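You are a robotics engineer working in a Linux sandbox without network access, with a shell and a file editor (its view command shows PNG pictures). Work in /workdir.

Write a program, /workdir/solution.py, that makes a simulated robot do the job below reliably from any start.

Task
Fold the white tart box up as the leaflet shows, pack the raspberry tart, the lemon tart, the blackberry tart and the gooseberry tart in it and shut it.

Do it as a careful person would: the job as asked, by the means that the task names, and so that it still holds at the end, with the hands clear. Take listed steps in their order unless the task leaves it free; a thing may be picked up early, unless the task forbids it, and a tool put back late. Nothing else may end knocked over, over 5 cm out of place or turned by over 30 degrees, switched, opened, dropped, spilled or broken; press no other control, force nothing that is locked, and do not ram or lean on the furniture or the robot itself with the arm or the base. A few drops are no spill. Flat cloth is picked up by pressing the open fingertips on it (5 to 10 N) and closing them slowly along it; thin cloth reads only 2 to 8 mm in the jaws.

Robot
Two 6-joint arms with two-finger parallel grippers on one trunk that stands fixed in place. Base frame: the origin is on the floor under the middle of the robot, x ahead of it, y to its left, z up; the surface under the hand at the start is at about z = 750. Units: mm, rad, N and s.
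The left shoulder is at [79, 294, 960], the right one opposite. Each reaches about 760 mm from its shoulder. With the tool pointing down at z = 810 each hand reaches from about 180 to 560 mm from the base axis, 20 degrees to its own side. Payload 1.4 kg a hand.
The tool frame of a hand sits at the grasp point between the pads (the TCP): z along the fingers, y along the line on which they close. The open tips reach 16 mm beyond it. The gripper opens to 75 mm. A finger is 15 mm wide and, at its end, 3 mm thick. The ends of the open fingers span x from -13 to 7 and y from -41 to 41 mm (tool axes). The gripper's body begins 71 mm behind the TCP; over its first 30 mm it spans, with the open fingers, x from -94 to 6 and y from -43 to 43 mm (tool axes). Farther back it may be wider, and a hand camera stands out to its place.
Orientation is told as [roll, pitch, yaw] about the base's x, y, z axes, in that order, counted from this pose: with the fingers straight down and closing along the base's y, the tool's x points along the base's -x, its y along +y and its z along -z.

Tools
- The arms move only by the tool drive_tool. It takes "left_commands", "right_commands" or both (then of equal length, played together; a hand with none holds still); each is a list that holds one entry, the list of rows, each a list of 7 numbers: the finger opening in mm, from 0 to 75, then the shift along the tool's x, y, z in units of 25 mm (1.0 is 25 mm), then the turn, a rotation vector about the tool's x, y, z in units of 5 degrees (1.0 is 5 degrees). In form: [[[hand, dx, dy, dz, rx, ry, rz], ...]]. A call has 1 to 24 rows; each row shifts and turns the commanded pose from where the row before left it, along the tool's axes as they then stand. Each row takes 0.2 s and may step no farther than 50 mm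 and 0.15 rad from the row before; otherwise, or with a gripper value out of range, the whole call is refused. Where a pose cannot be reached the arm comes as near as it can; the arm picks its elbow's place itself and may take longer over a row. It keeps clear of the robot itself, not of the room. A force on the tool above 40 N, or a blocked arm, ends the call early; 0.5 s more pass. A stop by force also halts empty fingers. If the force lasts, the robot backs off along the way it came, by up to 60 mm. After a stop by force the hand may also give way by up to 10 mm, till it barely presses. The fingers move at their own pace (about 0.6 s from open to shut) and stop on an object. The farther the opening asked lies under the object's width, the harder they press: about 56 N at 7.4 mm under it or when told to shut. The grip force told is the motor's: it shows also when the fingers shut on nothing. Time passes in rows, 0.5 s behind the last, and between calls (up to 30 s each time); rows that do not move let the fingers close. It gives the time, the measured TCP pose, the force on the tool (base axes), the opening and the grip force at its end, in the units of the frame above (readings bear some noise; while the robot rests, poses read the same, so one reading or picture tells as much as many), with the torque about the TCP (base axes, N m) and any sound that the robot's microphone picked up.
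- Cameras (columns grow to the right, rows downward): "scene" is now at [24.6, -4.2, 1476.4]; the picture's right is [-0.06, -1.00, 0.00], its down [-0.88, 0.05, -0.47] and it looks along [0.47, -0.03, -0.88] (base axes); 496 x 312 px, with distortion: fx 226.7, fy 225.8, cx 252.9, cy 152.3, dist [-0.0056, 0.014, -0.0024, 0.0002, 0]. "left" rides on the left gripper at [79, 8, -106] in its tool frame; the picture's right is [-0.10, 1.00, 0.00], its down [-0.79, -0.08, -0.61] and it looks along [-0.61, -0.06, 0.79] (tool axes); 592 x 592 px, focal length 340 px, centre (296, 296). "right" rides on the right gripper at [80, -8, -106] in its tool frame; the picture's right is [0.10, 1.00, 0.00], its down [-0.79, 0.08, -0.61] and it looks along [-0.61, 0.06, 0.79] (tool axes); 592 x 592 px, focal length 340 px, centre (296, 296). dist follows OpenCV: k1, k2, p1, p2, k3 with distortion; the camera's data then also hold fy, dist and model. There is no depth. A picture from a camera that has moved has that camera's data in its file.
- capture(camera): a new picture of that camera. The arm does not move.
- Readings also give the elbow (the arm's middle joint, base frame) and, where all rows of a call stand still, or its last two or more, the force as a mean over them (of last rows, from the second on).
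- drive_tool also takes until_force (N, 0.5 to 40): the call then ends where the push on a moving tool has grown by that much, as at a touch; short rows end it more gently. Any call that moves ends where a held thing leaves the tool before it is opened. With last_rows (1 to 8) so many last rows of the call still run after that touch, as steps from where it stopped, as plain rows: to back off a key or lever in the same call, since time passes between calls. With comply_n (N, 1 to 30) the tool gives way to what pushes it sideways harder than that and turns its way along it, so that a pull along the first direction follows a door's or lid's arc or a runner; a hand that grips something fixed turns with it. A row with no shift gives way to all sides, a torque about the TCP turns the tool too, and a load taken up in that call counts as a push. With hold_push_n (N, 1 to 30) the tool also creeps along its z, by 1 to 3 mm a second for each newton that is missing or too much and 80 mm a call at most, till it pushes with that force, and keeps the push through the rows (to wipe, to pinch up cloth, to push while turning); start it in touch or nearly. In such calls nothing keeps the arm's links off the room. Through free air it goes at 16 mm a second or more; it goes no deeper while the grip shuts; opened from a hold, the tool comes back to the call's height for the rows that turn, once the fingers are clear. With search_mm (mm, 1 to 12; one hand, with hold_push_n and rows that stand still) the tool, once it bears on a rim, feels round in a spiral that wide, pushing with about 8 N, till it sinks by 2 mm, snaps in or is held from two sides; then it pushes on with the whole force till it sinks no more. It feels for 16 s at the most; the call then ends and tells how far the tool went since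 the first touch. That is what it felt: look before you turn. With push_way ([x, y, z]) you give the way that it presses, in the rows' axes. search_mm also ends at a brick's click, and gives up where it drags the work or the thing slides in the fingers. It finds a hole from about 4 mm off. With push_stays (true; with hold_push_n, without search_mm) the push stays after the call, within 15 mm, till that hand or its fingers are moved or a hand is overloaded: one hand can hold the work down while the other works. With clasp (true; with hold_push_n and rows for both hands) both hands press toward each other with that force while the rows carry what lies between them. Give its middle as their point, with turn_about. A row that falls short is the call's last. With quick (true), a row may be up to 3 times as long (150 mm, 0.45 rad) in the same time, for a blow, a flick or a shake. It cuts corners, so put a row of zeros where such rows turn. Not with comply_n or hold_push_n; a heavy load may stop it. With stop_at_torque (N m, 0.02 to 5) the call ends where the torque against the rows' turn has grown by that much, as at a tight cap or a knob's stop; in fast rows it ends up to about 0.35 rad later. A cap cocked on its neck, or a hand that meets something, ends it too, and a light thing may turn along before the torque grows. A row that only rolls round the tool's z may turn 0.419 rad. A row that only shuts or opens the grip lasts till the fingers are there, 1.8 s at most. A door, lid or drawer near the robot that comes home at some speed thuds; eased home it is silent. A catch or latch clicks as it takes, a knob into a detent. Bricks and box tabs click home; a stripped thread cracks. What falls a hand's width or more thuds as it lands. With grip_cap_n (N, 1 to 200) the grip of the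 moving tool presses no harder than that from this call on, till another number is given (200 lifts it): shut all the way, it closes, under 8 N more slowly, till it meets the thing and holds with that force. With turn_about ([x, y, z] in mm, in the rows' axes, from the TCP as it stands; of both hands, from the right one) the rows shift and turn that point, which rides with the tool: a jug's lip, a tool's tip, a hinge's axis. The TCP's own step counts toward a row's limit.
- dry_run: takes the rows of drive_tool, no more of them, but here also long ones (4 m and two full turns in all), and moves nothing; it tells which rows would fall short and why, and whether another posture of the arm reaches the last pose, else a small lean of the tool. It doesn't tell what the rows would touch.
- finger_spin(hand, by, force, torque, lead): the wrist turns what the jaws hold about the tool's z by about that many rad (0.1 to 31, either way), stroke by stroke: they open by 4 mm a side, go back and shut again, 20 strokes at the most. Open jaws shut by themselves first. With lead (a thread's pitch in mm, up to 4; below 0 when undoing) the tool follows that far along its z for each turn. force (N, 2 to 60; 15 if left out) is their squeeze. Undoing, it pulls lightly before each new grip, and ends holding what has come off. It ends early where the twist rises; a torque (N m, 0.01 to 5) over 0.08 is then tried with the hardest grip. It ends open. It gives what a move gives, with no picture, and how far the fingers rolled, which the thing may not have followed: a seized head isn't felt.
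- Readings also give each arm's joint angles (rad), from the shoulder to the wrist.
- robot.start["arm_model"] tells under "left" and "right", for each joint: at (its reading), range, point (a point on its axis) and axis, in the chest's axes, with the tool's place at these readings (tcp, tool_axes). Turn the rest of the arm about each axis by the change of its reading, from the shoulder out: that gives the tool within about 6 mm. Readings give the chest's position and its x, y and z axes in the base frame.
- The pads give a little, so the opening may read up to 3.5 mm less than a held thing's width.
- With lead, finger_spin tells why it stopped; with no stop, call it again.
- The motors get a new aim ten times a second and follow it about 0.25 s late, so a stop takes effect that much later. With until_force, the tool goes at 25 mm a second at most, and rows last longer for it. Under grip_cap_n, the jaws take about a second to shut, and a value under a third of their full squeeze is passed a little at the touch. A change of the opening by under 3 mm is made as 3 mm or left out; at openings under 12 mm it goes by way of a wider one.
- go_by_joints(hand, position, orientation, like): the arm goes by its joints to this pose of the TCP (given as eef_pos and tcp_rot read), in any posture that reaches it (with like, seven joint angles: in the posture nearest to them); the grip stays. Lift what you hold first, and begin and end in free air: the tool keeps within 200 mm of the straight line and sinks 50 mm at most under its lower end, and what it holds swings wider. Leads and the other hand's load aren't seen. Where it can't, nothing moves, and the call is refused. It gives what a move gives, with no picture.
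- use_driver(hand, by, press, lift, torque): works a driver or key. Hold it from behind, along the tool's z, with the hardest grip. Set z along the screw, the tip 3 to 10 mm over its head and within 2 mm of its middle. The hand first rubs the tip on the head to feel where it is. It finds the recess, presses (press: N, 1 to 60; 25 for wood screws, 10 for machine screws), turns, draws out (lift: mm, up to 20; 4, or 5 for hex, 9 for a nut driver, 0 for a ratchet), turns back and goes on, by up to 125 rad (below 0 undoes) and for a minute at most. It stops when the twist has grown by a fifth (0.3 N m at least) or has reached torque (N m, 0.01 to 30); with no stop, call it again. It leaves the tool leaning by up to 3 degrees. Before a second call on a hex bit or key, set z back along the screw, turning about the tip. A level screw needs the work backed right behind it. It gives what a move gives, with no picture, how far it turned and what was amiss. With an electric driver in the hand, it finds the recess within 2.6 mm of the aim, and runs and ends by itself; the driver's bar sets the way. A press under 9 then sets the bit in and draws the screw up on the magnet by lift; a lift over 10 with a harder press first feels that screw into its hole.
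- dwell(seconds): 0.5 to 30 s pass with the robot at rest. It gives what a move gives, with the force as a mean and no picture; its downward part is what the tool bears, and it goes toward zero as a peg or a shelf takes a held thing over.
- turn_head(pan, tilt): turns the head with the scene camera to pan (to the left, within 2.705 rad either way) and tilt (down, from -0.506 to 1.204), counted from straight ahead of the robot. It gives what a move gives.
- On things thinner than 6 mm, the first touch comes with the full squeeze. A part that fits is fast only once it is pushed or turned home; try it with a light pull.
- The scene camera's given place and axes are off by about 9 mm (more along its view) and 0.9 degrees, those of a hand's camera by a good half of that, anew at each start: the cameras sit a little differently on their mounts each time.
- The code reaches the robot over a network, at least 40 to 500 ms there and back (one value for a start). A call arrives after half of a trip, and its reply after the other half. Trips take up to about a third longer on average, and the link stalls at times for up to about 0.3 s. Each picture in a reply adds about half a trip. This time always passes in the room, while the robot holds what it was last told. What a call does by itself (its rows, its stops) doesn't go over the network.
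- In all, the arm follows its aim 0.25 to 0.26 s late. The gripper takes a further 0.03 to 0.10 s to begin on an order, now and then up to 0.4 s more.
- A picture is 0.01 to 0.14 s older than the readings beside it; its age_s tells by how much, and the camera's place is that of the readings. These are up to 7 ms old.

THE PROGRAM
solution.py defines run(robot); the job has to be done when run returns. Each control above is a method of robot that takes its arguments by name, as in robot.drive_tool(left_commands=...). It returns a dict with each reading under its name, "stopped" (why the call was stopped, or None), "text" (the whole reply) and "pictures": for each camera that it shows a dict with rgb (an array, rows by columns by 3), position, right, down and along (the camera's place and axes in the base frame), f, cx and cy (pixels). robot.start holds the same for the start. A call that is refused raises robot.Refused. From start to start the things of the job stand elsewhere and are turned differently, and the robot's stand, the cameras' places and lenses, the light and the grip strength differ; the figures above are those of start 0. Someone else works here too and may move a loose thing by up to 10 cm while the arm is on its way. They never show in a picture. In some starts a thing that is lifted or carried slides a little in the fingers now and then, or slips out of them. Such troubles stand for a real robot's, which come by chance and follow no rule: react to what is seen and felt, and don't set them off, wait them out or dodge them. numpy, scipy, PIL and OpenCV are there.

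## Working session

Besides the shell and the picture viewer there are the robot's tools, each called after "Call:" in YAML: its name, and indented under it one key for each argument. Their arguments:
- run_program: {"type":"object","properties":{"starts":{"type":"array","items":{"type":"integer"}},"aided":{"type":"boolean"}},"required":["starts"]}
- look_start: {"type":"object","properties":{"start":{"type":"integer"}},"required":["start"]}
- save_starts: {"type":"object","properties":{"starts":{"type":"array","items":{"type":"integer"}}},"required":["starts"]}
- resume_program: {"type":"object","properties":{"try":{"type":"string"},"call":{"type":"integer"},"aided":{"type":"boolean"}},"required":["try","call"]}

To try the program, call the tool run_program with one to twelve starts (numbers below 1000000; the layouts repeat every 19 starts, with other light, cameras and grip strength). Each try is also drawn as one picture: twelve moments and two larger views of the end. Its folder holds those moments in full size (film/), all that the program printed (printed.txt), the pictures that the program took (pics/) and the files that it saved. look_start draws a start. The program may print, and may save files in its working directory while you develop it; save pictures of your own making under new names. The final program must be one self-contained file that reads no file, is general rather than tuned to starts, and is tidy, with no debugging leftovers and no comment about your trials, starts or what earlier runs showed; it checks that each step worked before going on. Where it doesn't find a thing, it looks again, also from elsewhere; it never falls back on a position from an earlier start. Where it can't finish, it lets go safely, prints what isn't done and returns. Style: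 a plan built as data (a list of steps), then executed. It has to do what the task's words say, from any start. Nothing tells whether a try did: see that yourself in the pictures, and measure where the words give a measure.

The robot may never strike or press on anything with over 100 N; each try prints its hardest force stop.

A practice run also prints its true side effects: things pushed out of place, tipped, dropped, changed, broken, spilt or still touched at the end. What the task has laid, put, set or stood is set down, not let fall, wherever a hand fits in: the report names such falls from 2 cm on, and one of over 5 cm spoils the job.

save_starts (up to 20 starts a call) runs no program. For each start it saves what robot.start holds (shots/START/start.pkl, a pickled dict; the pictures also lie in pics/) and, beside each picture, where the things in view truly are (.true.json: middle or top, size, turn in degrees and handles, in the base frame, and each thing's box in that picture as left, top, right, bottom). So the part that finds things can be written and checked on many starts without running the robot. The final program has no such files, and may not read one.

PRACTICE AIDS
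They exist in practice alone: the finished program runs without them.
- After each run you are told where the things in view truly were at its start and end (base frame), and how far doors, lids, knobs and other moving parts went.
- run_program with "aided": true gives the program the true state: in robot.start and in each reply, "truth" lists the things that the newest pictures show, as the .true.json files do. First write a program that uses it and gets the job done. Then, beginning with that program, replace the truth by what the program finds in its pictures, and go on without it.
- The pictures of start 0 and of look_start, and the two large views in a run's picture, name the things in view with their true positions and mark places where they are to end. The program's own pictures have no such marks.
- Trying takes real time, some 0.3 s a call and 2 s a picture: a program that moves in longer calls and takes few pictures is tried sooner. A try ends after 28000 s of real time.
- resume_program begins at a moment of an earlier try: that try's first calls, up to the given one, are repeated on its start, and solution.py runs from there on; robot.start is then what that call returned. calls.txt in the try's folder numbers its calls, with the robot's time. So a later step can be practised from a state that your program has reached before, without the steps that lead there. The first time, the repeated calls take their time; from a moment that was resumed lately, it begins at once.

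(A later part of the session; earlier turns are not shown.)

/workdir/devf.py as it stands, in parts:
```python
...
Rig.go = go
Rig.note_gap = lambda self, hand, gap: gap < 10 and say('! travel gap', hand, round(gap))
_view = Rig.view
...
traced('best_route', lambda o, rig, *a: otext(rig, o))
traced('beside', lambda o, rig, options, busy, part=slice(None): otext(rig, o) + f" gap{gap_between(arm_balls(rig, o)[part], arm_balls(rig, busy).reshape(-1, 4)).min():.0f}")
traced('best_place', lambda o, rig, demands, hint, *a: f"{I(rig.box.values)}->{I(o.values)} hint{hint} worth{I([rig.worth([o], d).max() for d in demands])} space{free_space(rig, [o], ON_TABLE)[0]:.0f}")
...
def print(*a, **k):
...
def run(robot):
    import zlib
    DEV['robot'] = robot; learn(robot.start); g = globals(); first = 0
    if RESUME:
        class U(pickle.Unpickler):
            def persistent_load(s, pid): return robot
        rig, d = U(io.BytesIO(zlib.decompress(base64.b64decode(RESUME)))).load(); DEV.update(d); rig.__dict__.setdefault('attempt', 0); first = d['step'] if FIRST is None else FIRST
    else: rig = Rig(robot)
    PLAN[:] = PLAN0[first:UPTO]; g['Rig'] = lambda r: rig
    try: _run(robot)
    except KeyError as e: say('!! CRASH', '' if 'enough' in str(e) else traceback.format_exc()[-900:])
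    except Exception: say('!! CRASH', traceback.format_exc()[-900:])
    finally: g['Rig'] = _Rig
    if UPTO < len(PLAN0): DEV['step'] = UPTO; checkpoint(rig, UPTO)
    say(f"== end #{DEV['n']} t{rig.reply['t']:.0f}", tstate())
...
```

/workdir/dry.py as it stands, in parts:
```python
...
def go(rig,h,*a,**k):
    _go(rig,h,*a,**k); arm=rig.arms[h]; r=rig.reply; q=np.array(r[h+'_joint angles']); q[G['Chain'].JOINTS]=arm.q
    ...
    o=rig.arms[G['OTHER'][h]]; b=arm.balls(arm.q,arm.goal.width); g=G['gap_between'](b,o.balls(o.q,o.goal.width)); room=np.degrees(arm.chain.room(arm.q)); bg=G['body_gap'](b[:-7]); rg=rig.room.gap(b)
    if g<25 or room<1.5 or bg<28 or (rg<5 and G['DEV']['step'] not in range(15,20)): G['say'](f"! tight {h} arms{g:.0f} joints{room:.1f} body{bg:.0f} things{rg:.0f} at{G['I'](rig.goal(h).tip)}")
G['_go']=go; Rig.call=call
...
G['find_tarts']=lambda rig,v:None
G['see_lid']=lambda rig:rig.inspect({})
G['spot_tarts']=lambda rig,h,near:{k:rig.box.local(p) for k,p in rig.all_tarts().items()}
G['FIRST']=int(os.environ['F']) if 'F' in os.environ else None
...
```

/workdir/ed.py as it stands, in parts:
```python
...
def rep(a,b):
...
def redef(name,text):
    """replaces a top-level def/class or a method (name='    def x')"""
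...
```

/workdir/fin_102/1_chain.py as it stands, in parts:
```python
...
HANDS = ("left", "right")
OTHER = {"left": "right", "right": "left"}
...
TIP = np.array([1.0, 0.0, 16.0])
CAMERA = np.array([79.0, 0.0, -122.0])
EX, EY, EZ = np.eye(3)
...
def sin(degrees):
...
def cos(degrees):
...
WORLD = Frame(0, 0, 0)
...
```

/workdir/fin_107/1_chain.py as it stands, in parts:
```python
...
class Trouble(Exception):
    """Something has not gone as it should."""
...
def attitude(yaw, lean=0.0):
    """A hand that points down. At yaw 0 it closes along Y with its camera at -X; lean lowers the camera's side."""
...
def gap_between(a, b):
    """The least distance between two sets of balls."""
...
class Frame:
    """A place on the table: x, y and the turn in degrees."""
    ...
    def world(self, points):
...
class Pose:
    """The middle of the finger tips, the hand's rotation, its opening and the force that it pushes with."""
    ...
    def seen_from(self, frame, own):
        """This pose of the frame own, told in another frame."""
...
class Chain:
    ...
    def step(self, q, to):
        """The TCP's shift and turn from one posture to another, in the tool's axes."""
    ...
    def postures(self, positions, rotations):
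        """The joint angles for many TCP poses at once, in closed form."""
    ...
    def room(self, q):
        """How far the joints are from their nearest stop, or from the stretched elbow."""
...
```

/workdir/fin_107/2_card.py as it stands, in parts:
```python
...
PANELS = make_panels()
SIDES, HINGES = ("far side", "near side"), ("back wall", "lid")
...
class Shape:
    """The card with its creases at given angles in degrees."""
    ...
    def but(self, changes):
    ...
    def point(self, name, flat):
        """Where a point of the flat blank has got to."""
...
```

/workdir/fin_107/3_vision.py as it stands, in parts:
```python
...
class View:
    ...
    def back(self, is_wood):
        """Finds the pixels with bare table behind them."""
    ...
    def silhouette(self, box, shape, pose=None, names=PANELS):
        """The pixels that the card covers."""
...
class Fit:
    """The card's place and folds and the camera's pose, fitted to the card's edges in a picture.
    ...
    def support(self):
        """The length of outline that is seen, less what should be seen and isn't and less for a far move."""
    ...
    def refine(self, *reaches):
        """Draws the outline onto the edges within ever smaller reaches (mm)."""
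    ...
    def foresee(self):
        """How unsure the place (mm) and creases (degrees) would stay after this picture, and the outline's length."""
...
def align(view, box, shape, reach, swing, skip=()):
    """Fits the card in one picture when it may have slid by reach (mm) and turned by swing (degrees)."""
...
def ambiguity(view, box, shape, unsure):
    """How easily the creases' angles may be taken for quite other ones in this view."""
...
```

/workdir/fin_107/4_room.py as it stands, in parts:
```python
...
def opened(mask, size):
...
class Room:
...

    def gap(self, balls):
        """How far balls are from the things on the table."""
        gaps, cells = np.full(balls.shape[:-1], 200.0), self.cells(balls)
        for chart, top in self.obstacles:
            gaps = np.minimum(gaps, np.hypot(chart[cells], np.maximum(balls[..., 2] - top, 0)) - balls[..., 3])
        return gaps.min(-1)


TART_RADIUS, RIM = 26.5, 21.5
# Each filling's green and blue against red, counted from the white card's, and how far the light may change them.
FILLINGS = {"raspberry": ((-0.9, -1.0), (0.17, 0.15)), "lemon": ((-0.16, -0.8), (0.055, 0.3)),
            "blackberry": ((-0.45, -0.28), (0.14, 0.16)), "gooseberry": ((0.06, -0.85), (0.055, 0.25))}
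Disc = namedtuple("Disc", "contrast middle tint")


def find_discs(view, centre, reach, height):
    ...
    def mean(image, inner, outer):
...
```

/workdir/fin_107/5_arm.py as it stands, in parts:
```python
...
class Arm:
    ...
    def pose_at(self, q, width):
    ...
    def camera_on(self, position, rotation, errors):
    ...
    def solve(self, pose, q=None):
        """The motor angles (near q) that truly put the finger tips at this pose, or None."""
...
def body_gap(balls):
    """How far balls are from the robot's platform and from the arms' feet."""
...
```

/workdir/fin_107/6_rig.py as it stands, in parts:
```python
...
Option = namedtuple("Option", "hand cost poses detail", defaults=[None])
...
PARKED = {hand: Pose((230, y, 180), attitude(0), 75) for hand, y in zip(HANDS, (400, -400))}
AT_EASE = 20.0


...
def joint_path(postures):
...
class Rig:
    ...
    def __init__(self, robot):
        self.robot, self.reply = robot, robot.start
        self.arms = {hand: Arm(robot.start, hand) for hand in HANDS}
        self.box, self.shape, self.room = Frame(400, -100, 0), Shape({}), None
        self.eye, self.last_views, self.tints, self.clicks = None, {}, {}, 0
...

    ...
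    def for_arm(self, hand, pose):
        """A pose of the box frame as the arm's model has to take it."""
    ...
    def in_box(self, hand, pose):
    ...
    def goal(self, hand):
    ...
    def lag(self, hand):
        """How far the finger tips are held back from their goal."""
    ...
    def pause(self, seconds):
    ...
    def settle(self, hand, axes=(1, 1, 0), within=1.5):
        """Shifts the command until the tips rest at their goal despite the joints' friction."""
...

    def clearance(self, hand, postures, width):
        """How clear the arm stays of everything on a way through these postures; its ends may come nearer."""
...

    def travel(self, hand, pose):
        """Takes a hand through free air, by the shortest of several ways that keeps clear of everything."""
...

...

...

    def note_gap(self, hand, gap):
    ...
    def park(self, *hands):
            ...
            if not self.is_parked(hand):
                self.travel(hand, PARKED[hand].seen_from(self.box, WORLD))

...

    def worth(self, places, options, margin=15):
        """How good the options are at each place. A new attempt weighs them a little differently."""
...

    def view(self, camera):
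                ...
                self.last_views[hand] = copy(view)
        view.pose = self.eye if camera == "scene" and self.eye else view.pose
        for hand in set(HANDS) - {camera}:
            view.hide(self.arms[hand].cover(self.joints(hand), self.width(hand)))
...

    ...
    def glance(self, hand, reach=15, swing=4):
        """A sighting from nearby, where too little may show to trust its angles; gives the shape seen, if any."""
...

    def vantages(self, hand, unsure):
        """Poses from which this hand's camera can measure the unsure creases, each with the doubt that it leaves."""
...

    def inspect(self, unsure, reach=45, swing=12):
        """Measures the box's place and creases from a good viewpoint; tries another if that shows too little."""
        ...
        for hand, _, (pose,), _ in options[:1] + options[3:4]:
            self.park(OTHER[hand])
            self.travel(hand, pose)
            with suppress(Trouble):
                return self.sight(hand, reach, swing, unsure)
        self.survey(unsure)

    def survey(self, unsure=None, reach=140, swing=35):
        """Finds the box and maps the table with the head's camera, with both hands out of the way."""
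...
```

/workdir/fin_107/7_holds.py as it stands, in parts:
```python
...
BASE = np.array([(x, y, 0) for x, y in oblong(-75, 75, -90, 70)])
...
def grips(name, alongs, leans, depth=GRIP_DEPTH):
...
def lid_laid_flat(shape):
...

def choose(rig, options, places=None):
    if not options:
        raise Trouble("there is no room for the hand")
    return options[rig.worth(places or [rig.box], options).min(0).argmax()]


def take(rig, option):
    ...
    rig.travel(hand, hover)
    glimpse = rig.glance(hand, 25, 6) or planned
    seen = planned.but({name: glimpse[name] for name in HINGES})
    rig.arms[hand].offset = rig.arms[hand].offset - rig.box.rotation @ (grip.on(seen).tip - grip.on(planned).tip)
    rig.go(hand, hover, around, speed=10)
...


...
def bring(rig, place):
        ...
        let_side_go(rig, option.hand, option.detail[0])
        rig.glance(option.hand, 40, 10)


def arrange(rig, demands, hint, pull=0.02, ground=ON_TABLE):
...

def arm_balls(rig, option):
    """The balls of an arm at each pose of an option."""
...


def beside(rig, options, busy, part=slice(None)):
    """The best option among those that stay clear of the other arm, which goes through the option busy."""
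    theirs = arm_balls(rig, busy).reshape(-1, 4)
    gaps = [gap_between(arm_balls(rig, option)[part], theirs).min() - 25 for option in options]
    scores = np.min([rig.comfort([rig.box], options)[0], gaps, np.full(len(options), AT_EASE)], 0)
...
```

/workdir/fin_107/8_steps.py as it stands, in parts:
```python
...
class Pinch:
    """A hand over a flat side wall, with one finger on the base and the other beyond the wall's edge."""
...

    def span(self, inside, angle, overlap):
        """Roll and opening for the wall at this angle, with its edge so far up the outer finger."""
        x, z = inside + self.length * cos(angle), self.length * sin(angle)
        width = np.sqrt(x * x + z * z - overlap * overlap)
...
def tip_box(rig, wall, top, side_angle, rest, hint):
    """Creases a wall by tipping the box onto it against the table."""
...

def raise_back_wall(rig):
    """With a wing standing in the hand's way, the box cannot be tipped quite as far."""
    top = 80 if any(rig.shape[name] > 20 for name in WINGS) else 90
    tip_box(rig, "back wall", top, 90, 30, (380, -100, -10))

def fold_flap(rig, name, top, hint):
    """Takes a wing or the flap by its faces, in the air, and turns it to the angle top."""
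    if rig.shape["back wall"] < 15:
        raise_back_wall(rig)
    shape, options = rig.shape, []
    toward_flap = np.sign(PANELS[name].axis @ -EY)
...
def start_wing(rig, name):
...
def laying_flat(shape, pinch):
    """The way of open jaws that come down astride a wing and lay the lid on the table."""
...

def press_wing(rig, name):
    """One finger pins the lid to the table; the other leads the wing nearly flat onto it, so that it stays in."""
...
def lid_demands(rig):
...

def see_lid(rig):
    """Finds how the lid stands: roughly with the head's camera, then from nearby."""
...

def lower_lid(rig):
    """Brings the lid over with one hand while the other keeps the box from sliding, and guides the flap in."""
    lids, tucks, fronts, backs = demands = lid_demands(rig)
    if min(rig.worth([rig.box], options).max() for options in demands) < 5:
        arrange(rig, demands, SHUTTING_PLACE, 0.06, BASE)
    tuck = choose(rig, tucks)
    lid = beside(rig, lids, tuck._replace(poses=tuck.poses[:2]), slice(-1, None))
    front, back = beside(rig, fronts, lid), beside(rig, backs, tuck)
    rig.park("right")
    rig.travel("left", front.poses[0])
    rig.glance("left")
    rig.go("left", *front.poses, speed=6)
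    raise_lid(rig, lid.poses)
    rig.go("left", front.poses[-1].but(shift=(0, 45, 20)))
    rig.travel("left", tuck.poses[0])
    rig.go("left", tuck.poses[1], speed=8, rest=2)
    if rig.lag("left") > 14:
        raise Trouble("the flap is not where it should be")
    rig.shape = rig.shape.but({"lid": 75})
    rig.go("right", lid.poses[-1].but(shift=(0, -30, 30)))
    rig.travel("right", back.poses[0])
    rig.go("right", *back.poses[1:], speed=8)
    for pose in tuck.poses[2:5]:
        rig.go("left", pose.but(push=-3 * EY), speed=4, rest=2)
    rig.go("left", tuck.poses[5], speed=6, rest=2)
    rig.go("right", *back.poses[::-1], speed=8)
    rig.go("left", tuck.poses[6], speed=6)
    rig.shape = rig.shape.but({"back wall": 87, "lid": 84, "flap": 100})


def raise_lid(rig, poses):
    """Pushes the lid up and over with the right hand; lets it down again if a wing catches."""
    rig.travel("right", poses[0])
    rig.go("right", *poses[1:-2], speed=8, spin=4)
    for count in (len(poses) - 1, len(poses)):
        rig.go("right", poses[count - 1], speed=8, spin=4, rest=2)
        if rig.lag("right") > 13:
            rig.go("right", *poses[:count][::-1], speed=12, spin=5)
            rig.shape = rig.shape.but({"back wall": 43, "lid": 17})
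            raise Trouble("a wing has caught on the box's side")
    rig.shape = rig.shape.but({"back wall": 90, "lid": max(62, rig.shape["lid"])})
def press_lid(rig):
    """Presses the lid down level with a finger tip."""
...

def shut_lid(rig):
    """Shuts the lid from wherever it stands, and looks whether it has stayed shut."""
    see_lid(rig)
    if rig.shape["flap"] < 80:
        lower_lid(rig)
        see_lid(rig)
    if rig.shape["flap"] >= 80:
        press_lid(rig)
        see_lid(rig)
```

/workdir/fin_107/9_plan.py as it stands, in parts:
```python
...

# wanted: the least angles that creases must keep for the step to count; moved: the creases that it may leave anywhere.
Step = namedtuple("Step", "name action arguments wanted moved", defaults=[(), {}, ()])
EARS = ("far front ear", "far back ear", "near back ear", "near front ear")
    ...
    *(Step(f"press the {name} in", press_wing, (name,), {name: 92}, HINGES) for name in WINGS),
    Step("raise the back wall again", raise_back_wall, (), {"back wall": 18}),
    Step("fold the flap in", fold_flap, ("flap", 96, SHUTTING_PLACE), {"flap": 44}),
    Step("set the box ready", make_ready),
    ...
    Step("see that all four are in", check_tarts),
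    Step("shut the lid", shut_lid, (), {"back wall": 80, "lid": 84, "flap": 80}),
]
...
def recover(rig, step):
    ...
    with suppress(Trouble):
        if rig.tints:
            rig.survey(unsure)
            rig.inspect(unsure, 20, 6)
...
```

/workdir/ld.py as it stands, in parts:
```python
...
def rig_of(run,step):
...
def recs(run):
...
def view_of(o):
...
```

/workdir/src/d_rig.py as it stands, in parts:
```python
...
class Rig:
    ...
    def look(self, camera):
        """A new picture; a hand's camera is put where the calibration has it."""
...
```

```bash
cd /workdir; cat > e1.py <<'E'
from ed import *
redef('    def clearance', '''
    def gap(self, balls):
        """How far balls of the base frame are from the things and from the card, in any shape that it may have."""
        local = np.concatenate([self.box.local(balls[..., :3]), balls[..., 3:]], -1)
        gaps = np.min([shape.gap(local) for shape in (self.shape, *self.other_shapes)], 0)
        return np.minimum(gaps, self.room.gap(balls)) if self.room else gaps

    def clearance(self, hand, postures, width):
        """The share of a safe distance that the arm keeps on a way; that distance grows from what its ends have."""
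        other, balls = self.arms[OTHER[hand]], self.arms[hand].balls(postures, width)
        own = np.minimum(gap_between(balls, other.balls(other.q, other.goal.width)), body_gap(balls[:, :-7]))
        gaps, growth = np.minimum(self.gap(balls), 3.2 * (own - 21)), 6 * np.arange(len(postures))
        safe = np.minimum(np.minimum(gaps[0] + growth, gaps[-1] + growth[::-1]), SAFE_GAP)
        return 1 - ((safe - gaps) / (np.maximum(safe, 0) + 10)).max()
''')
redef('    def travel', '''
    def travel(self, hand, pose, least=0.15):
        """Takes a hand through free air, by the shortest of several ways that keeps clear of everything."""
        arm = self.arms[hand]
        last = arm.solve(self.for_arm(hand, pose))
        if last is None:
            raise Trouble(f"the {hand} hand cannot reach far enough")
        if np.abs(last - arm.q).max() > 0.5:
            arm.offset, arm.trim = np.zeros(3), np.zeros(3)

        def exits(end, q):
            raised = [arm.solve(end.back(back).but(shift=EZ * up), q) for back, up in WAYS_OUT]
            return [[q]] + [[q, high] for high in raised if high is not None and arm.chain.room(high) > 0.03]

        ways = []
        for out, home in product(exits(arm.goal, arm.q), exits(self.for_arm(hand, pose), last)):
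            middles = (out[-1] + home[-1]) / 2 - np.outer((0.2, 0.45, 0.7), (0, 0.8, 0.3, -1.1, 0, 0))
            ways += [joint_path(out + middle + home[::-1])
                     for middle in [[]] + [[q] for q in middles if arm.chain.room(q) > 0.04]]
        best, widest = None, -np.inf
        for way in sorted(ways, key=len):
            share = self.clearance(hand, np.r_[[arm.q], way], max(arm.goal.width, pose.width))
            best, widest = (way, share) if share > widest + 0.02 else (best, widest)
            if widest > 0.85:
                break
        self.note_gap(hand, widest)
        if widest < least:
            raise Trouble(f"there is no clear way for the {hand} hand")
        path = [self.in_box(hand, arm.pose_at(q, arm.goal.width if i < 2 else pose.width)) for i, q in enumerate(best)]
        self.go(hand, *path[:-1], pose, speed=42, spin=8)
''')
rep('self.travel(hand, PARKED[hand].seen_from(self.box, WORLD))','self.travel(hand, PARKED[hand].seen_from(self.box, WORLD), -np.inf)')
rep('AT_EASE = 20.0\n','WAYS_OUT = (0, 40), (40, 0), (0, 90), (50, 50), (90, 0), (90, 60), (140, 0), (140, 80)\nAT_EASE, SAFE_GAP = 20.0, 35.0\n')
rep('self.box, self.shape, self.room = Frame(400, -100, 0), Shape({}), None','self.box, self.shape, self.other_shapes, self.room = Frame(400, -100, 0), Shape({}), [], None')
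rep('''        view.pose = self.eye if camera == "scene" and self.eye else view.pose
''','''        if camera == "scene" and self.eye:
            view.pose, view.spread = self.eye, np.repeat([0.004, 1.5], 3)
''')
redef('    def vantages', '''
    def expect_box(self, hand):
        """The glance before a hand goes in. Only after two failed attempts does it go in without seeing the box."""
        seen = self.glance(hand, 25, 6)
        if not seen and self.attempt < 2:
            raise Trouble("the box is not where it should be")
        return self.shape.but({hinge: seen[hinge] for hinge in HINGES if seen})

    def vantages(self, hand, unsure):
        """Poses from which this hand's camera can measure the unsure creases, each with the doubt that it leaves."""
        target = np.mean([self.shape.point(name, PANELS[name].hinge) for name in unsure] + [np.zeros(3)], 0)
        options, arm, rated = [], self.arms[hand], []
        distances = (310, 400, 470) if self.other_shapes else (310, 400)
        for yaw, (lean, slant), far in product(range(0, 360, 30), ((-10, 40), (5, 22), (10, 35), (30, 20)), distances):
            rotation = attitude(yaw, lean)
            tip = target - rotation @ (far * np.array([-sin(slant), 0, cos(slant)]) + CAMERA)
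            options.append(Option(hand, 0, [Pose(tip, rotation, 75)]))
        for option, comfort in zip(options, self.comfort([self.box], options)[0]):
            if comfort > 8 and self.gap(self.arm_balls(option))[0] > SAFE_GAP + 8:
                view, pose = copy(self.last_views[hand]), option.poses[0].seen_from(WORLD, self.box)
                view.pose = arm.camera_on(WORLD.world(pose.tip) - pose.rotation @ TIP, pose.rotation, arm.errors)
                view.back(self.room.is_wood)
                view.dark = view.hidden
                doubts, length = Fit(view, self.box, self.shape, [30, 30, 8], dict.fromkeys(unsure, 10.0)).foresee()
                cost = doubts[2:].sum() + doubts[:2].sum() / 4 + 1500 / (length + 1)
                rated.append(Option(hand, cost + np.linalg.norm(pose.tip - arm.goal.tip) / 400, option.poses, view))
        return [option._replace(cost=option.cost + ambiguity(option.detail, self.box, self.shape, unsure))
                for option in sorted(rated, key=lambda option: option.cost)[:12]]
''')
rep('''            self.park(OTHER[hand])
            self.travel(hand, pose)
            with suppress(Trouble):
                return self.sight''','''            self.park(OTHER[hand])
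            with suppress(Trouble):
                self.travel(hand, pose)
                return self.sight''')
s=open('fin/7_holds.py').read(); a=s.index('def arm_balls'); b=s.index('def beside'); open('fin/7_holds.py','w').write(s[:a]+s[b:])
rep('''    def worth(self, places''','''    def arm_balls(self, option):
        """The balls of an arm at each pose of an option."""
        arm, poses = self.arms[option.hand], [pose.seen_from(WORLD, self.box) for pose in option.poses]
        rotations = np.array([pose.rotation for pose in poses])
        q = arm.chain.postures(WORLD.world([pose.tip for pose in poses]) - rotations @ TIP, rotations)
        return arm.balls(q - arm.errors[:6], max(pose.width for pose in poses))

    def worth(self, places''')
rep('theirs = arm_balls(rig, busy)','theirs = rig.arm_balls(busy)'); rep('gap_between(arm_balls(rig, option)[part]','gap_between(rig.arm_balls(option)[part]')
rep('''    glimpse = rig.glance(hand, 25, 6) or planned
    seen = planned.but({name: glimpse[name] for name in HINGES})
''','''    seen = rig.expect_box(hand)
''')
rep('        rig.glance(option.hand, 40, 10)\n','        rig.inspect({})\n')
# wings
rep('''    Step("raise the back wall again", raise_back_wall, (), {"back wall": 18}),\n''','')
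redef('def raise_back_wall','''
def raise_back_wall(rig):
    tip_box(rig, "back wall", 90, 90, 30, (380, -100, -10))
''')
rep('''    if rig.shape["back wall"] < 15:
        raise_back_wall(rig)
''','')
redef('def press_wing','''
def pressing(pinch, angle):
    """The jaws' way as they fold a wing flat. Its edge keeps sliding toward the finger's tip, or it would lock there."""
    reach = [(now, np.interp(now, (65, 90, 110, 125), (23, 19, 15, 14))) for now in np.linspace(angle, 125, 7)]
    spans = [pinch.span(WING_PIN, now, overlap) for now, overlap in reach]
    spans += [pinch.span(WING_PIN, now, 0, 27) for now in (137, 149, 161, 172)]
    return [pinch.pose(WING_PIN, roll, width, press=13) for roll, width in [(0, 75), (spans[0][0], 75)] + spans]


def press_wing(rig, name):
    """One finger pins the lid to the table; the other leads the wing nearly flat onto it, so that it stays in."""
    if rig.shape[name] < 48:
        start_wing(rig, name)
    options, flat = [], lid_laid_flat(rig.shape)
    for grip in grips(name, (-25, 0, 25), range(-24, 25, 12)):
        pinch = Pinch(grip)
        poses = laying_flat(rig.shape, pinch)[:3] + pressing(pinch, min(rig.shape[name], 90) - 4)
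        gap = min(shape.gap(np.array([pose.balls()[12:] for pose in part]), [name]).min()
                  for shape, part in ((rig.shape, poses[:3]), (flat, poses[3:])))
        if gap > 3:
            options.append(Option("right", abs(grip.along) / 12 + abs(grip.lean) / 6 + max(0, 12 - gap) / 2, poses, pinch))
    arrange(rig, [options], (400, -110, -10), 0.01, np.r_[BASE, [PANELS[name].hinge * [0.8, 1.1, 0]]])
    hand, _, poses, pinch = choose(rig, options)
    rig.park(OTHER[hand])
    rig.travel(hand, poses[0])
    down = laying_flat(rig.expect_box(hand), pinch)
    rig.go(hand, *down[:2], speed=10, rest=1, cap=200)
    rig.settle(hand)
    rig.go(hand, *down[2:], speed=8)
    rig.go(hand, poses[3], speed=3, rest=1)
    rig.go(hand, *poses[4:], speed=2, spin=2)
    rig.pause(7)
    rig.go(hand, *poses[:4:-1], speed=4, spin=5)
    rig.go(hand, down[-1], down[0], speed=10)
    rig.shape = rig.shape.but({name: 100})
    rig.inspect({name: (0, 116)})
''')
rep('''    def span(self, inside, angle, overlap):
        """Roll and opening for the wall at this angle, with its edge so far up the outer finger."""
        x, z = inside + self.length * cos(angle), self.length * sin(angle)''','''    def span(self, inside, angle, overlap, length=None):
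        """Roll and opening for the wall at this angle, with its edge (or a point nearer) so far up the outer finger."""
        x, z = np.array([cos(angle), sin(angle)]) * (length or self.length) + (inside, 0)''')
E
python3 e1.py
sed -i "s/gap < 10 and say('! travel gap', hand, round(gap))/gap < 0.7 and say('! travel share', hand, round(gap, 2))/; s/gap_between(arm_balls(rig, o)\[part\], arm_balls(rig, busy)/gap_between(rig.arm_balls(o)[part], rig.arm_balls(busy)/; s/rig.__dict__.setdefault('attempt', 0);/rig.__dict__.setdefault('attempt', 0); rig.__dict__.setdefault('other_shapes', []);/" devf.py; sed -i 's/range(15,20)/range(14,19)/' dry.py
./L 107 '^ #' 150 | cut -c1-150 | tail -75
```

```text
* spot_tarts l[171,266]/[173,268,13] g[88,278]/[88,278,13] 
* spot_tarts l[171,267]/[173,268,13] g[88,277]/[88,278,13] 
= #472 hand r15 share0.98 len732 moved[0,-1,0] err[5,14,2] cam[0,0,2]
* spot_tarts r[33,-41]/[32,-39,12] l[-33,-36]/[-33,-35,12] 
== 17 pack the blackberry tart #478 t1292 B[359,-63,5] BW34 FBe88 FFe90 FL52 FS92 FW90 FWg101 IW98 NBe88 NFe90 NS90 NW98 WT81
= #480 scene r140 share0.97 len2008 moved[19,-11,0] err[24,3,2] cam[0,0,4]
* find_tarts r[8,13] l[7,13] b[-2,14] g[-5,12] sheet[490,207] 
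= #482 hand r45 share1.00 len1572 moved[-18,13,0] err[5,16,2] cam[0,0,1] FW=82/90
* best_route left comfort4 cost1 z[0,0,-100] x[71,71,0] at[36,34,12] 
* spot_tarts b[77,194]/[77,193,13] g[87,277]/[88,278,13] 
* spot_tarts b[77,194]/[77,193,13] g[86,277]/[88,278,13] 
= #494 hand r15 share0.94 len796 moved[3,-9,0] err[8,6,2] cam[0,1,6] FW=81/90
* spot_tarts r[31,-34]/[32,-39,12] l[-36,-31]/[-33,-35,12] b[32,31]/[31,23,12] 
== 18 pack the gooseberry tart #500 t1338 B[359,-63,5] BW34 FBe88 FFe90 FL52 FS92 FW90 FWg101 IW98 NBe88 NFe90 NS90 NW98 WT81
= #502 scene r140 share0.96 len2000 moved[16,-4,0] err[25,2,2] cam[0,0,4] FW=83/90
* find_tarts r[8,13] l[7,13] b[7,15] g[-5,12] sheet[482,204] 
= #504 hand r45 share0.99 len1344 moved[-18,13,0] err[6,15,2] cam[0,0,1]
* best_route left comfort4 cost0 z[0,0,-100] x[-71,71,0] at[-36,34,12] 
* spot_tarts g[85,279]/[88,278,13] 
* spot_tarts g[85,279]/[88,278,13] 
= #516 hand r15 share0.93 len572 moved[0,-8,0] err[6,8,2] cam[0,1,0] FW=83/90
* spot_tarts r[32,-34]/[32,-39,12] l[-33,-29]/[-33,-35,12] b[31,29]/[31,23,12] g[-34,29]/[-34,22,12] 
== 19 see that all four are in #522 t1386 B[359,-63,5] BW34 FBe88 FFe90 FL52 FS92 FW90 FWg101 IW98 NBe88 NFe90 NS90 NW98 WT81
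= #524 hand r45 share1.00 len900 moved[1,4,-1] err[7,11,2] cam[0,0,2]
* choose left comfort23 cost0 z[0,0,-100] x[87,50,0] at[3,2,142] 
* spot_tarts r[30,-37]/[32,-39,12] l[-35,-33]/[-33,-35,12] b[29,25]/[31,23,12] g[-36,24]/[-34,22,12] 
== 20 shut the lid #526 t1395 B[359,-63,5] BW34 FBe88 FFe90 FL52 FS92 FW90 FWg101 IW98 NBe88 NFe90 NS90 NW98 WT81
= #530 hand r45 share0.94 len1288 moved[-4,67,-2] err[4,14,1] cam[0,-1,3] WT=74/81 BW=33/32 LID=-2/-1
* see_lid [33,-2,57] B[376,-6,4] BW32 FBe88 FFe90 FL52 FS92 FW90 FWg101 IW98 NBe88 NFe90 NS90 NW99 WT81
* best_place [380,8,5]->[410,-155,-16] hint(410, -130, 0) worth[19,17,20,20] space17 
* choose right comfort51 cost0 near side al0 lean0 f-1 
= #532 hand r25 share0.97 len244 moved[30,-2,-5] err[-4,-44,4] cam[-1,0,0] WT=74/81
= #538 hand r40 share0.75 len348 moved[3,-1,1] err[-7,-46,2] cam[0,0,-1] WT=74/81
* choose left comfort67 cost3 z[26,-41,-88] x[-97,-11,-23] at[0,60,115] 
* beside right comfort9 cost0 z[42,53,-73] x[-64,75,17] at[0,16,109] gap34 
* beside left comfort18 cost0 z[0,-62,-79] x[0,-79,62] at[0,96,34] gap96 
* beside right comfort67 cost0 z[0,42,-91] x[0,-91,-42] at[0,-97,38] gap82 
= #541 hand r15 share0.93 len168 moved[0,2,-1] err[-7,-44,2] cam[0,0,1] WT=74/81
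! travel gap right -3
= #565 hand r45 share0.88 len492 moved[-32,6,-5] err[-10,2,1] cam[0,0,-3] FW=83/89 WT=74/89 IW=101/90 BW=46/0 LID=24/90
* see_lid [46,24,58] B[437,-54,-14] FBe88 FFe90 FL59 FS92 FW89 FWg101 IW90 LID90 NBe88 NFe90 NS89 NW98 WT89
= #569 hand r45 share0.92 len1104 moved[5,6,4] err[5,6,2] cam[0,0,-3] WT=75/89 IW=101/90 BW=26/17 LID=32/40
* see_lid [26,32,58] B[437,-54,-14] BW17 FBe88 FFe90 FL57 FS92 FW89 FWg101 IW90 LID40 NBe88 NFe90 NS89 NW98 WT89
* best_place [442,-48,-12]->[410,-130,-24] hint(410, -130, 0) worth[18,16,20,20] space30 
* choose right comfort43 cost0 near side al0 lean0 f-1 
= #571 hand r25 share0.96 len680 moved[4,4,-1] err[9,11,1] cam[0,0,4] WT=75/89 IW=101/90 BW=26/17 LID=32/40
= #577 hand r40 share0.86 len472 moved[4,4,1] err[11,11,3] cam[0,0,-2] WT=75/89 IW=101/90 BW=31/17 LID=32/40
* choose left comfort54 cost3 z[26,-41,-88] x[-97,-11,-23] at[0,60,115] 
* beside right comfort22 cost0 z[42,53,-73] x[-64,75,17] at[0,16,109] gap34 
* beside left comfort18 cost0 z[0,-62,-79] x[0,-79,62] at[0,96,34] gap96 
* beside right comfort89 cost0 z[0,42,-91] x[0,-91,-42] at[0,-97,38] gap82 
= #580 hand r15 share0.99 len408 moved[-3,-1,0] err[8,10,2] cam[0,0,2] FW=82/89 WT=75/89 IW=101/90 BW=26/17 LID=32/40
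= #603 hand r45 share0.99 len568 moved[5,0,1] err[13,11,3] cam[0,0,2] NBe=85/103 FBe=88/103 WT=75/89 IW=101/90 BW=64/24 LID=55/68 FL=58/67
* see_lid [64,55,58] B[405,-149,-26] BW24 FBe103 FFe90 FL67 FS92 FW89 FWg101 IW90 LID68 NBe103 NFe90 NS91 NW98 WT89
= #607 hand r45 share0.92 len1112 moved[-10,4,1] err[13,11,2] cam[0,0,4] NBe=86/103 FBe=88/103 WT=75/89 IW=101/90 BW=19/15 LID=49/54 FL=58/67
* see_lid [19,49,58] B[413,-158,-20] BW15 FBe103 FFe90 FL67 FS92 FW89 FWg101 IW90 LID54 NBe103 NFe90 NS91 NW98 WT89
* choose left comfort47 cost3 z[26,-41,-88] x[-97,-11,-23] at[0,60,115] 
* beside right comfort34 cost0 z[42,53,-73] x[-64,75,17] at[0,16,109] gap34 
* beside left comfort30 cost0 z[0,-62,-79] x[0,-79,62] at[0,96,34] gap73 
* beside right comfort81 cost0 z[0,42,-91] x[0,-91,-42] at[0,-97,38] gap82 
= #610 hand r15 share0.98 len404 moved[-3,-2,0] err[10,9,2] cam[0,0,3] NBe=86/103 FBe=88/103 FW=81/89 WT=75/89 IW=101/90 FL=58/67
? #633 locate failed r45 B[366,-378,-21] BW17 FBe103 FFe90 FL63 FS89 FW89 FWg101 IW90 LID68 NBe104 NFe90 NS89 NW98 WT89
? #635 locate failed r45 B[366,-378,-21] BW17 FBe103 FFe90 FL63 FS89 FW89 FWg101 IW90 LID68 NBe104 NFe90 NS89 NW98 WT89
= #637 scene r140 share0.86 len1472 moved[-23,-173,-16] err[30,5,1] cam[0,0,1] FS=97/89 NBe=86/104 FBe=88/103 FW=83/89 WT=75/89 IW=101/90 BW=89/17 LID
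* see_lid [89,93,92] B[366,-378,-21] BW17 FBe103 FFe90 FL63 FS89 FW89 FWg101 IW90 LID68 NBe104 NFe90 NS89 NW98 WT89
* choose left comfort-18 cost0 z[0,-42,-91] x[-100,0,0] at[0,60,115] 
!! shut the lid: the left hand cannot reach far enough
= #638 scene r140 share0.98 len1412 moved[-2,-2,0] err[28,3,1] cam[0,0,1] FS=98/89 NBe=86/104 FBe=88/103 FW=82/89 WT=75/89 IW=101/90 BW=-3/17 LID=90/6
= #640 hand r20 share1.00 len904 moved[-8,15,1] err[20,17,2] cam[1,-1,2] FS=96/89 NBe=86/104 FBe=88/103 WT=74/89 IW=101/90 BW=18/17 LID=90/68 FL=92/63
= #644 hand r45 share0.98 len764 moved[22,7,9] err[17,13,3] cam[0,0,2] FS=96/89 NBe=86/104 FBe=88/103 WT=74/89 IW=101/90 BW=87/21 LID=92/87 FL=92/71
* see_lid [87,92,92] B[402,-386,-12] BW21 FBe103 FFe90 FL71 FS89 FW89 FWg101 IW90 LID87 NBe104 NFe90 NS89 NW98 WT89
* choose left comfort-18 cost0 z[0,-42,-91] x[-100,0,0] at[0,60,115] 
!! shut the lid: the left hand cannot reach far enough
!! CRASH 
== end #644 t1715 B[402,-386,-12] BW21 FBe103 FFe90 FL71 FS89 FW89 FWg101 IW90 LID87 NBe104 NFe90 NS89 NW98 WT89
```

```bash
cd /workdir; cat ld.py; cat pv.py; python3 - <<'E'
from ld import *
for r in recs('107'):
    if r['control']=='view' and r['n']>=526: print(r['n'],r['camera'],{k:round(v) for k,v in r['A'].items() if k in('BW','LID','FL')},end=' | ')
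E
```

```text
import glob,pickle,json,time,sys
for f in sorted(glob.glob('/workdir/fin/[0-9]*.py')): exec(compile(open(f).read(),f,'exec'))
np.set_printoptions(linewidth=200,suppress=True,precision=1)
def start_of(s): return pickle.load(open(f'/workdir/shots/{s}/start.pkl','rb'))
def truth_of(s): return {t['name']:t for cam in ('right','left','scene') for t in json.load(open(f'/workdir/shots/{s}/pics/000_{cam}.true.json'))['things']}
def mont(t,n,f='/workdir/v/a.png'):
    t=t+[t[0]*0]*(-len(t)%n); cv2.imwrite(f,np.vstack([np.hstack(t[i:i+n]) for i in range(0,len(t),n)]))
def rig_of(run,step):
    import zlib,io,builtins
    g=globals(); g['_CLS']={k:v for k,v in g.items() if isinstance(v,type)}; builtins.DEVG=g
    class U(pickle.Unpickler):
        def persistent_load(s,pid): return None
    return U(io.BytesIO(zlib.decompress(open(sorted(glob.glob('/workdir/runs/'+run.replace('/','_start')+('' if '/' in run else '*')+f'/ck_{step:02d}_*.pkl'))[-1],'rb').read()))).load()[0]
def recs(run):
    f=open(sorted(glob.glob('/workdir/runs/'+run.replace('/','_start')+('' if '/' in run else '*')+'/rec.pkl'))[-1],'rb')
    while True:
        try: yield pickle.load(f)
        except EOFError: break
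def view_of(o):
    rgb=cv2.imdecode(o['png'],1); e,a=o['pose']
    v=View(dict(f=o['focal'],cx=o['centre'][0],cy=o['centre'][1],rgb=rgb,position=e,right=a[:,0],down=a[:,1],along=a[:,2]))
    un=lambda b:np.unpackbits(b)[:rgb.shape[0]*rgb.shape[1]].reshape(rgb.shape[:2])>0
    v.hidden=un(o['hidden']); v.backed=un(o['backed']); v.back=lambda f:None; v.grade(None,o['usual']); del v.back
    return v
"""pv.py size cols RUN/START:n,n ...: recorded pictures"""
import sys,pickle,glob,cv2,numpy as np
t=[]; S=int(sys.argv[1])
for a in sys.argv[3:]:
    r,ns=a.split(':'); ns=list(map(int,ns.split(','))); f=open(sorted(glob.glob('/workdir/runs/'+r.replace('/','_start')+('' if '/' in r else '*')+'/rec.pkl'))[-1],'rb')
    while True:
        try: o=pickle.load(f)
        except EOFError: break
        if o['control']=='view' and o['n'] in ns:
            im=cv2.imdecode(o['png'],1)[...,::-1]; im=cv2.resize(im,(S,S*im.shape[0]//im.shape[1]),interpolation=cv2.INTER_AREA); c=np.zeros((S,S,3),np.uint8); c[:len(im)]=im
            cv2.putText(c,f"{r}#{o['n']}",(4,16),0,.5,(0,0,255),1); t.append(c)
n=int(sys.argv[2]); t+=[t[0]*0]*(-len(t)%n); cv2.imwrite('/workdir/v/a.png',np.vstack([np.hstack(t[i:i+n]) for i in range(0,len(t),n)]))
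526 left {'BW': 34, 'LID': -1, 'FL': 52} | 528 scene {'BW': 34, 'LID': -1, 'FL': 52} | 530 right {'BW': 32, 'LID': -1, 'FL': 52} | 532 right {'BW': 31, 'LID': -1, 'FL': 52} | 538 right {'BW': 31, 'LID': -1, 'FL': 52} | 541 left {'BW': 31, 'LID': -1, 'FL': 52} | 563 scene {'BW': 44, 'LID': 19, 'FL': 53} | 565 right {'BW': 0, 'LID': 90, 'FL': 59} | 567 scene {'BW': 17, 'LID': 40, 'FL': 57} | 569 right {'BW': 17, 'LID': 40, 'FL': 57} | 571 right {'BW': 17, 'LID': 40, 'FL': 57} | 577 right {'BW': 17, 'LID': 40, 'FL': 57} | 580 left {'BW': 17, 'LID': 40, 'FL': 57} | 601 scene {'BW': 24, 'LID': 68, 'FL': 67} | 603 right {'BW': 24, 'LID': 68, 'FL': 67} | 605 scene {'BW': 15, 'LID': 54, 'FL': 67} | 607 right {'BW': 15, 'LID': 54, 'FL': 67} | 610 left {'BW': 15, 'LID': 54, 'FL': 67} | 631 scene {'BW': 17, 'LID': 68, 'FL': 63} | 633 right {'BW': 17, 'LID': 68, 'FL': 63} | 635 right {'BW': 17, 'LID': 68, 'FL': 63} | 637 scene {'BW': 17, 'LID': 68, 'FL': 63} | 638 scene {'BW': 17, 'LID': 68, 'FL': 63} | 640 right {'BW': 17, 'LID': 68, 'FL': 63} | 642 scene {'BW': 21, 'LID': 74, 'FL': 63} | 644 right {'BW': 21, 'LID': 87, 'FL': 71} | 
```

```bash
cd /workdir; python3 pv.py 400 4 107:528,563,601,631,565,603,640,644
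```

```text
(no output)
```

View /workdir/v/a.png

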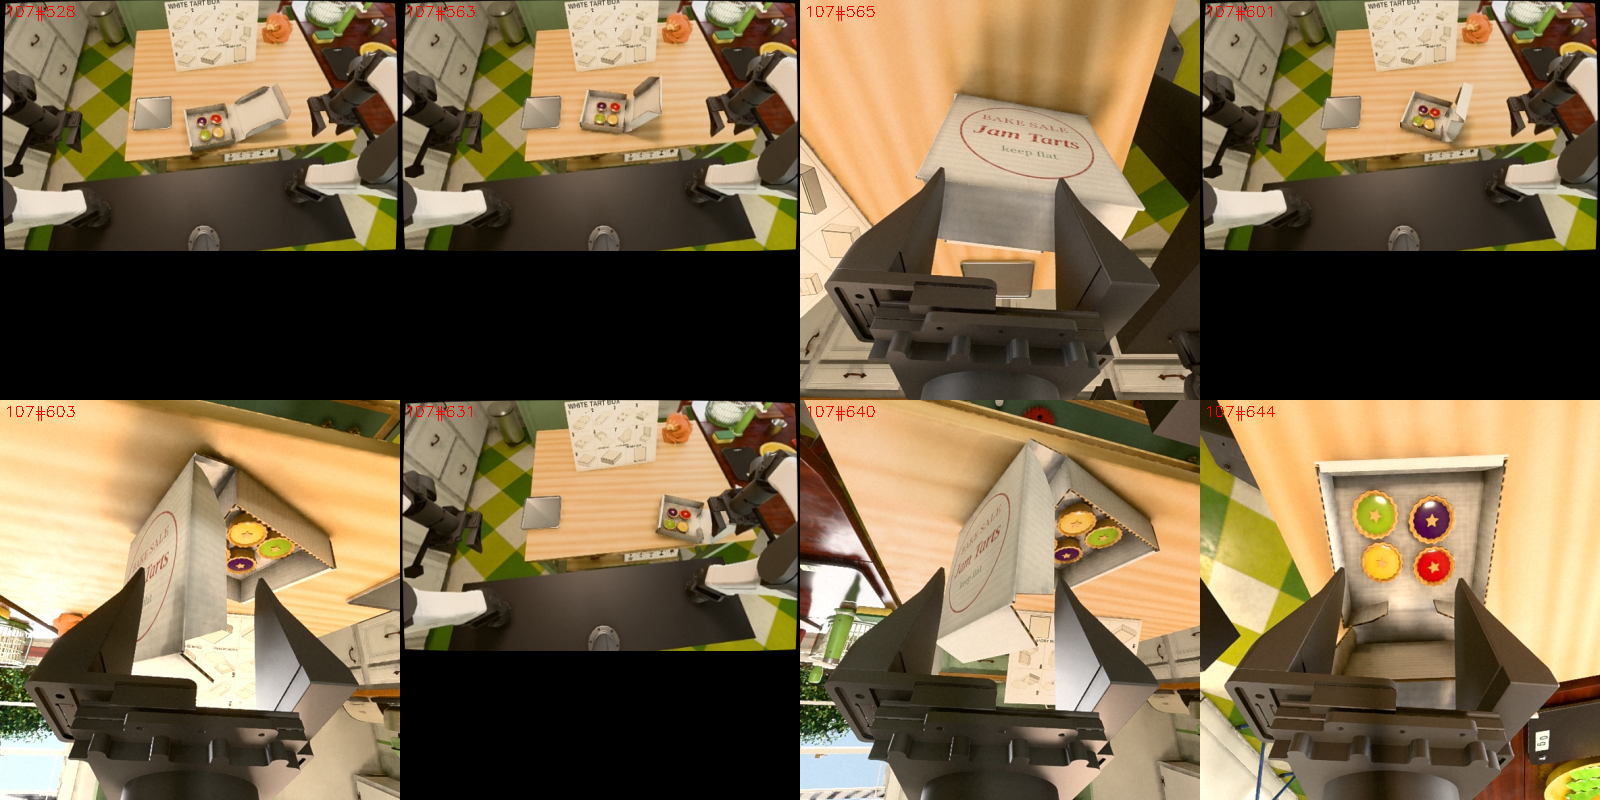

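```bash
cd /workdir; cat > e2.py <<'E'
from ed import *
redef('def see_lid','''
def with_lid(shape, *angles):
    return shape.but(dict(zip((*HINGES, "flap"), angles)))


def see_lid(rig):
    """Finds how the lid stands: roughly with the head's camera, then from nearby. No tart shows through a lid."""
    def doubt_lid():
        back, lid = (rig.shape[hinge] for hinge in HINGES)
        rig.other_shapes = [with_lid(rig.shape, min(back + more, 90), min(lid + more, 92)) for more in (-12, 12)]

    def merit(fit):
        return fit.support() - 5 * (fillings & view.silhouette(fit.box, fit.shape, fit.pose, ["lid"])).sum()

    doubt_lid()
    rig.park(*HANDS)
    view, loose = rig.view("scene"), min(rig.shape["flap"], 58)
    fillings = opened(view.tone < -0.5, 4)
    states = [(*angles, loose) for angles in product((12, 32, 50, 68, 86), (0, 23, 46, 68))] + [(87, 83, 100), (88, 92, 92)]
    fits = sorted((align(view, rig.box, with_lid(rig.shape, *state), 130, 25) for state in states), key=merit)[-4:]
    fit = max((Fit(view, fit.box, fit.shape, [20, 20, 5], dict.fromkeys(HINGES, 8.0)).refine(9, 6, 4, 3, 3) for fit in fits),
              key=merit)
    rig.box, rig.shape = fit.box, fit.shape
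    doubt_lid()
    rig.inspect({name: (rig.shape[name] - 12, min(rig.shape[name] + 12, 96)) for name in HINGES})
    rig.other_shapes = []
''')
redef('def lower_lid','''
def lower_lid(rig):
    """Brings the lid over with one hand while the other keeps the box from sliding, and guides the flap in."""
    lids, tucks, fronts, backs = demands = lid_demands(rig)
    if min(rig.worth([rig.box], options).max() for options in demands) < 5:
        arrange(rig, demands, SHUTTING_PLACE, 0.06, BASE)
    tuck = choose(rig, tucks)
    lid = beside(rig, lids, tuck._replace(poses=tuck.poses[:2]), slice(-1, None))
    front, back = beside(rig, fronts, lid), beside(rig, backs, tuck)
    rig.park("right")
    rig.travel("left", front.poses[0])
    rig.expect_box("left")
    rig.go("left", *front.poses, speed=6, rest=1)
    if rig.lag("left") > 12:
        raise Trouble("the front wall is not where it should be")
    rig.travel("right", lid.poses[0])
    try:
        raise_lid(rig, lid.poses)
        rig.go("left", front.poses[-1].but(shift=(0, 45, 20)))
        rig.travel("left", tuck.poses[0], -1)
        rig.go("left", tuck.poses[1], speed=8, rest=2)
        if rig.lag("left") > 14:
            rig.go("left", tuck.poses[0].but(shift=(0, 50, 0)), speed=12)
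            raise Trouble("the flap is not where it should be")
    except Trouble:
        reached = np.argmin([np.linalg.norm(pose.tip - rig.goal("right").tip) for pose in lid.poses])
        rig.go("right", *lid.poses[reached::-1], speed=12, spin=5)
        rig.shape = with_lid(rig.shape, 43, 25)
        raise
    rig.shape = with_lid(rig.shape, 90, 75)
    rig.go("right", lid.poses[-1].but(shift=(0, -30, 30)))
    rig.travel("right", back.poses[0], -1)
    rig.go("right", *back.poses[1:], speed=8)
    for pose in tuck.poses[2:5]:
        rig.go("left", pose.but(push=-3 * EY), speed=4, rest=2)
    rig.go("left", tuck.poses[5], speed=6, rest=2)
    rig.go("right", *back.poses[::-1], speed=8)
    rig.go("left", tuck.poses[6], speed=6)
    rig.shape = with_lid(rig.shape, 87, 84, 100)
''')
redef('def raise_lid','''
def raise_lid(rig, poses):
    """Pushes the lid up and over with the right hand, and feels whether a wing catches."""
    for part in (poses[1:-3], *([pose] for pose in poses[-3:])):
        rig.go("right", *part, speed=8, spin=4, rest=2)
        if rig.lag("right") > 13:
            raise Trouble("a wing has caught on the box")
    rig.shape = with_lid(rig.shape, 90, max(62, rig.shape["lid"]))
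''')
redef('def choose','''
def choose(rig, options, places=None):
    if not options:
        raise Trouble("there is no room for the hand")
    return options[rig.worth(places or [rig.box], options).min(0).argmax()]
''')
rep('''# wanted: the least angles that creases must keep for the step to count; moved: the creases that it may leave anywhere.
Step = namedtuple("Step", "name action arguments wanted moved", defaults=[(), {}, ()])''','''# wanted: the least angles that creases must keep for the step to count; moved: the creases that it may leave anywhere;
# look: how to see what a failed attempt has left, if the usual way does not serve.
Step = namedtuple("Step", "name action arguments wanted moved look", defaults=[(), {}, (), None])''')
rep('{"back wall": 80, "lid": 84, "flap": 80}),','{"back wall": 80, "lid": 84, "flap": 80}, look=see_lid),')
rep('''        if rig.tints:
            rig.survey(unsure)''','''        if step.look:
            step.look(rig)
        elif rig.tints:
            rig.survey(unsure)''')
redef('def shut_lid','''
def shut_lid(rig):
    """Shuts the lid from wherever it stands, and looks whether it has stayed shut."""
    if rig.shape["flap"] < 80:
        lower_lid(rig)
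        see_lid(rig)
    if rig.shape["flap"] >= 80:
        press_lid(rig)
        see_lid(rig)
''')
E
python3 e2.py; cat > t_see.py <<'E'
from ld import *
import types
rig0=rig_of('107',20)
class Done(Exception): pass
for o in recs('107'):
    if o['control']=='view' and o['n']>=526 and o['camera']=='scene':
        v=view_of(o); v.spread=np.repeat([0.004,1.5],3); rig=copy(rig0); rig.box=Frame(*o['box']); rig.shape=Shape(o['angles']); rig.park=lambda *a:None; rig.view=lambda c:v; rig.inspect=lambda u:None
        t=time.time(); see_lid(rig); B=o['B']
        print(o['n'],[round(rig.shape[k]) for k in ('back wall','lid','flap')],[round(o['A'][k]) for k in('BW','LID','FL')],rig.box.values-[*B['centre'][:2],B['yaw']%360-180],opened(v.tone<-.5,4).sum(),round(time.time()-t))
E
python3 t_see.py
```

```text
528 [12, 24, 56] [34, -1, 52] [ 9.9 10.1  2.9] 27120 4
563 [37, 24, 58] [44, 19, 53] [11.9 10.3  2.5] 27488 4
567 [11, 47, 58] [17, 40, 57] [11.1  9.5  0.8] 27197 4
601 [49, 67, 58] [24, 68, 67] [ 7.1 10.   1.7] 27836 4
605 [48, 68, 58] [15, 54, 67] [10.1  9.9  1.7] 27525 4
631 [87, 22, 58] [17, 68, 63] [122.7 108.9 -23.6] 28463 4
637 [15, 70, 58] [17, 68, 63] [19.9  8.5  0.8] 28480 4
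638 [84, 22, 58] [17, 68, 63] [19.3  8.7  0.9] 29143 4
642 [85, 23, 58] [21, 74, 63] [18.5  7.6  2.2] 31817 4
```

```bash
cd /workdir; F=8 W=135 python3 dry.py 095/9 8 | tail -70
```

```text
== 8 start the near wing #265 t684
* best_place [384,-100,-9]->[395,-170,36] hint(410, -170, 12) worth[18] space-5 11s
* choose right comfort67 cost0 near side al0 lean0 f-1
* choose right comfort23 cost2 near wing al5 lean0 f1
== 9 start the far wing #281 t739
* best_place [395,-170,36]->[515,-75,-70] hint(410, -150, -70) worth[18] space14 6s
* choose right comfort20 cost1 far side al-20 lean20 f1
* choose right comfort23 cost2 far wing al-5 lean36 f1
== 10 press the near wing in #300 t802
* best_place [515,-75,-70]->[475,-110,-26] hint(400, -110, -10) worth[20] space90
* choose right comfort75 cost1 near side al0 lean-20 f-1
* choose right comfort21 cost0 near wing al0 lean0 f-1
== 11 press the far wing in #317 t858
* best_place [475,-110,-26]->[475,-110,-26] hint(400, -110, -10) worth[20] space90
* choose right comfort29 cost0 far wing al0 lean0 f1
== 12 fold the flap in #327 t896
* best_place [475,-110,-26]->[475,-110,-26] hint(410, -130, 0) worth[19] space90
* choose right comfort47 cost1 flap al0 lean24 f1
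== 13 set the box ready #336 t930
* best_place [475,-110,-26]->[365,-105,0] hint(410, -130, 0) worth[16,20,19,20,20,20,16,20] space25 9s
* choose right comfort43 cost0 near side al0 lean0 f-1
== 14 pack the raspberry tart #344 t953
* best_route left comfort4 cost5 z[24,-24,-94] x[-66,66,-34] at[34,-36,11]
== 15 pack the lemon tart #361 t999
* best_route left comfort4 cost0 z[0,0,-100] x[-71,-71,0] at[-36,-38,12]
== 16 pack the blackberry tart #379 t1051
* best_route left comfort5 cost0 z[0,0,-100] x[71,71,0] at[36,34,12]
== 17 pack the gooseberry tart #397 t1103
* best_route left comfort4 cost1 z[0,0,-100] x[-87,50,0] at[-37,34,12]
== 18 see that all four are in #415 t1151
* choose right comfort35 cost0 z[0,0,-100] x[-100,0,0] at[-3,0,142]
== 19 shut the lid #419 t1163
* choose left comfort73 cost0 z[0,-42,-91] x[-100,0,0] at[0,60,115]
* beside right comfort31 cost0 z[64,45,-62] x[-54,84,5] at[0,16,109] gap34
* beside left comfort19 cost3 z[0,-84,-54] x[0,54,-84] at[0,96,34] gap95
* beside right comfort61 cost0 z[0,42,-91] x[0,-91,-42] at[0,-97,38] gap80
! travel share right 0.41
* choose left comfort73 cost0 z[0,-42,-91] x[-100,0,0] at[0,60,115]
!! The box is folded, packed and shut.
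== end #450 t1255
 cpu 42
```

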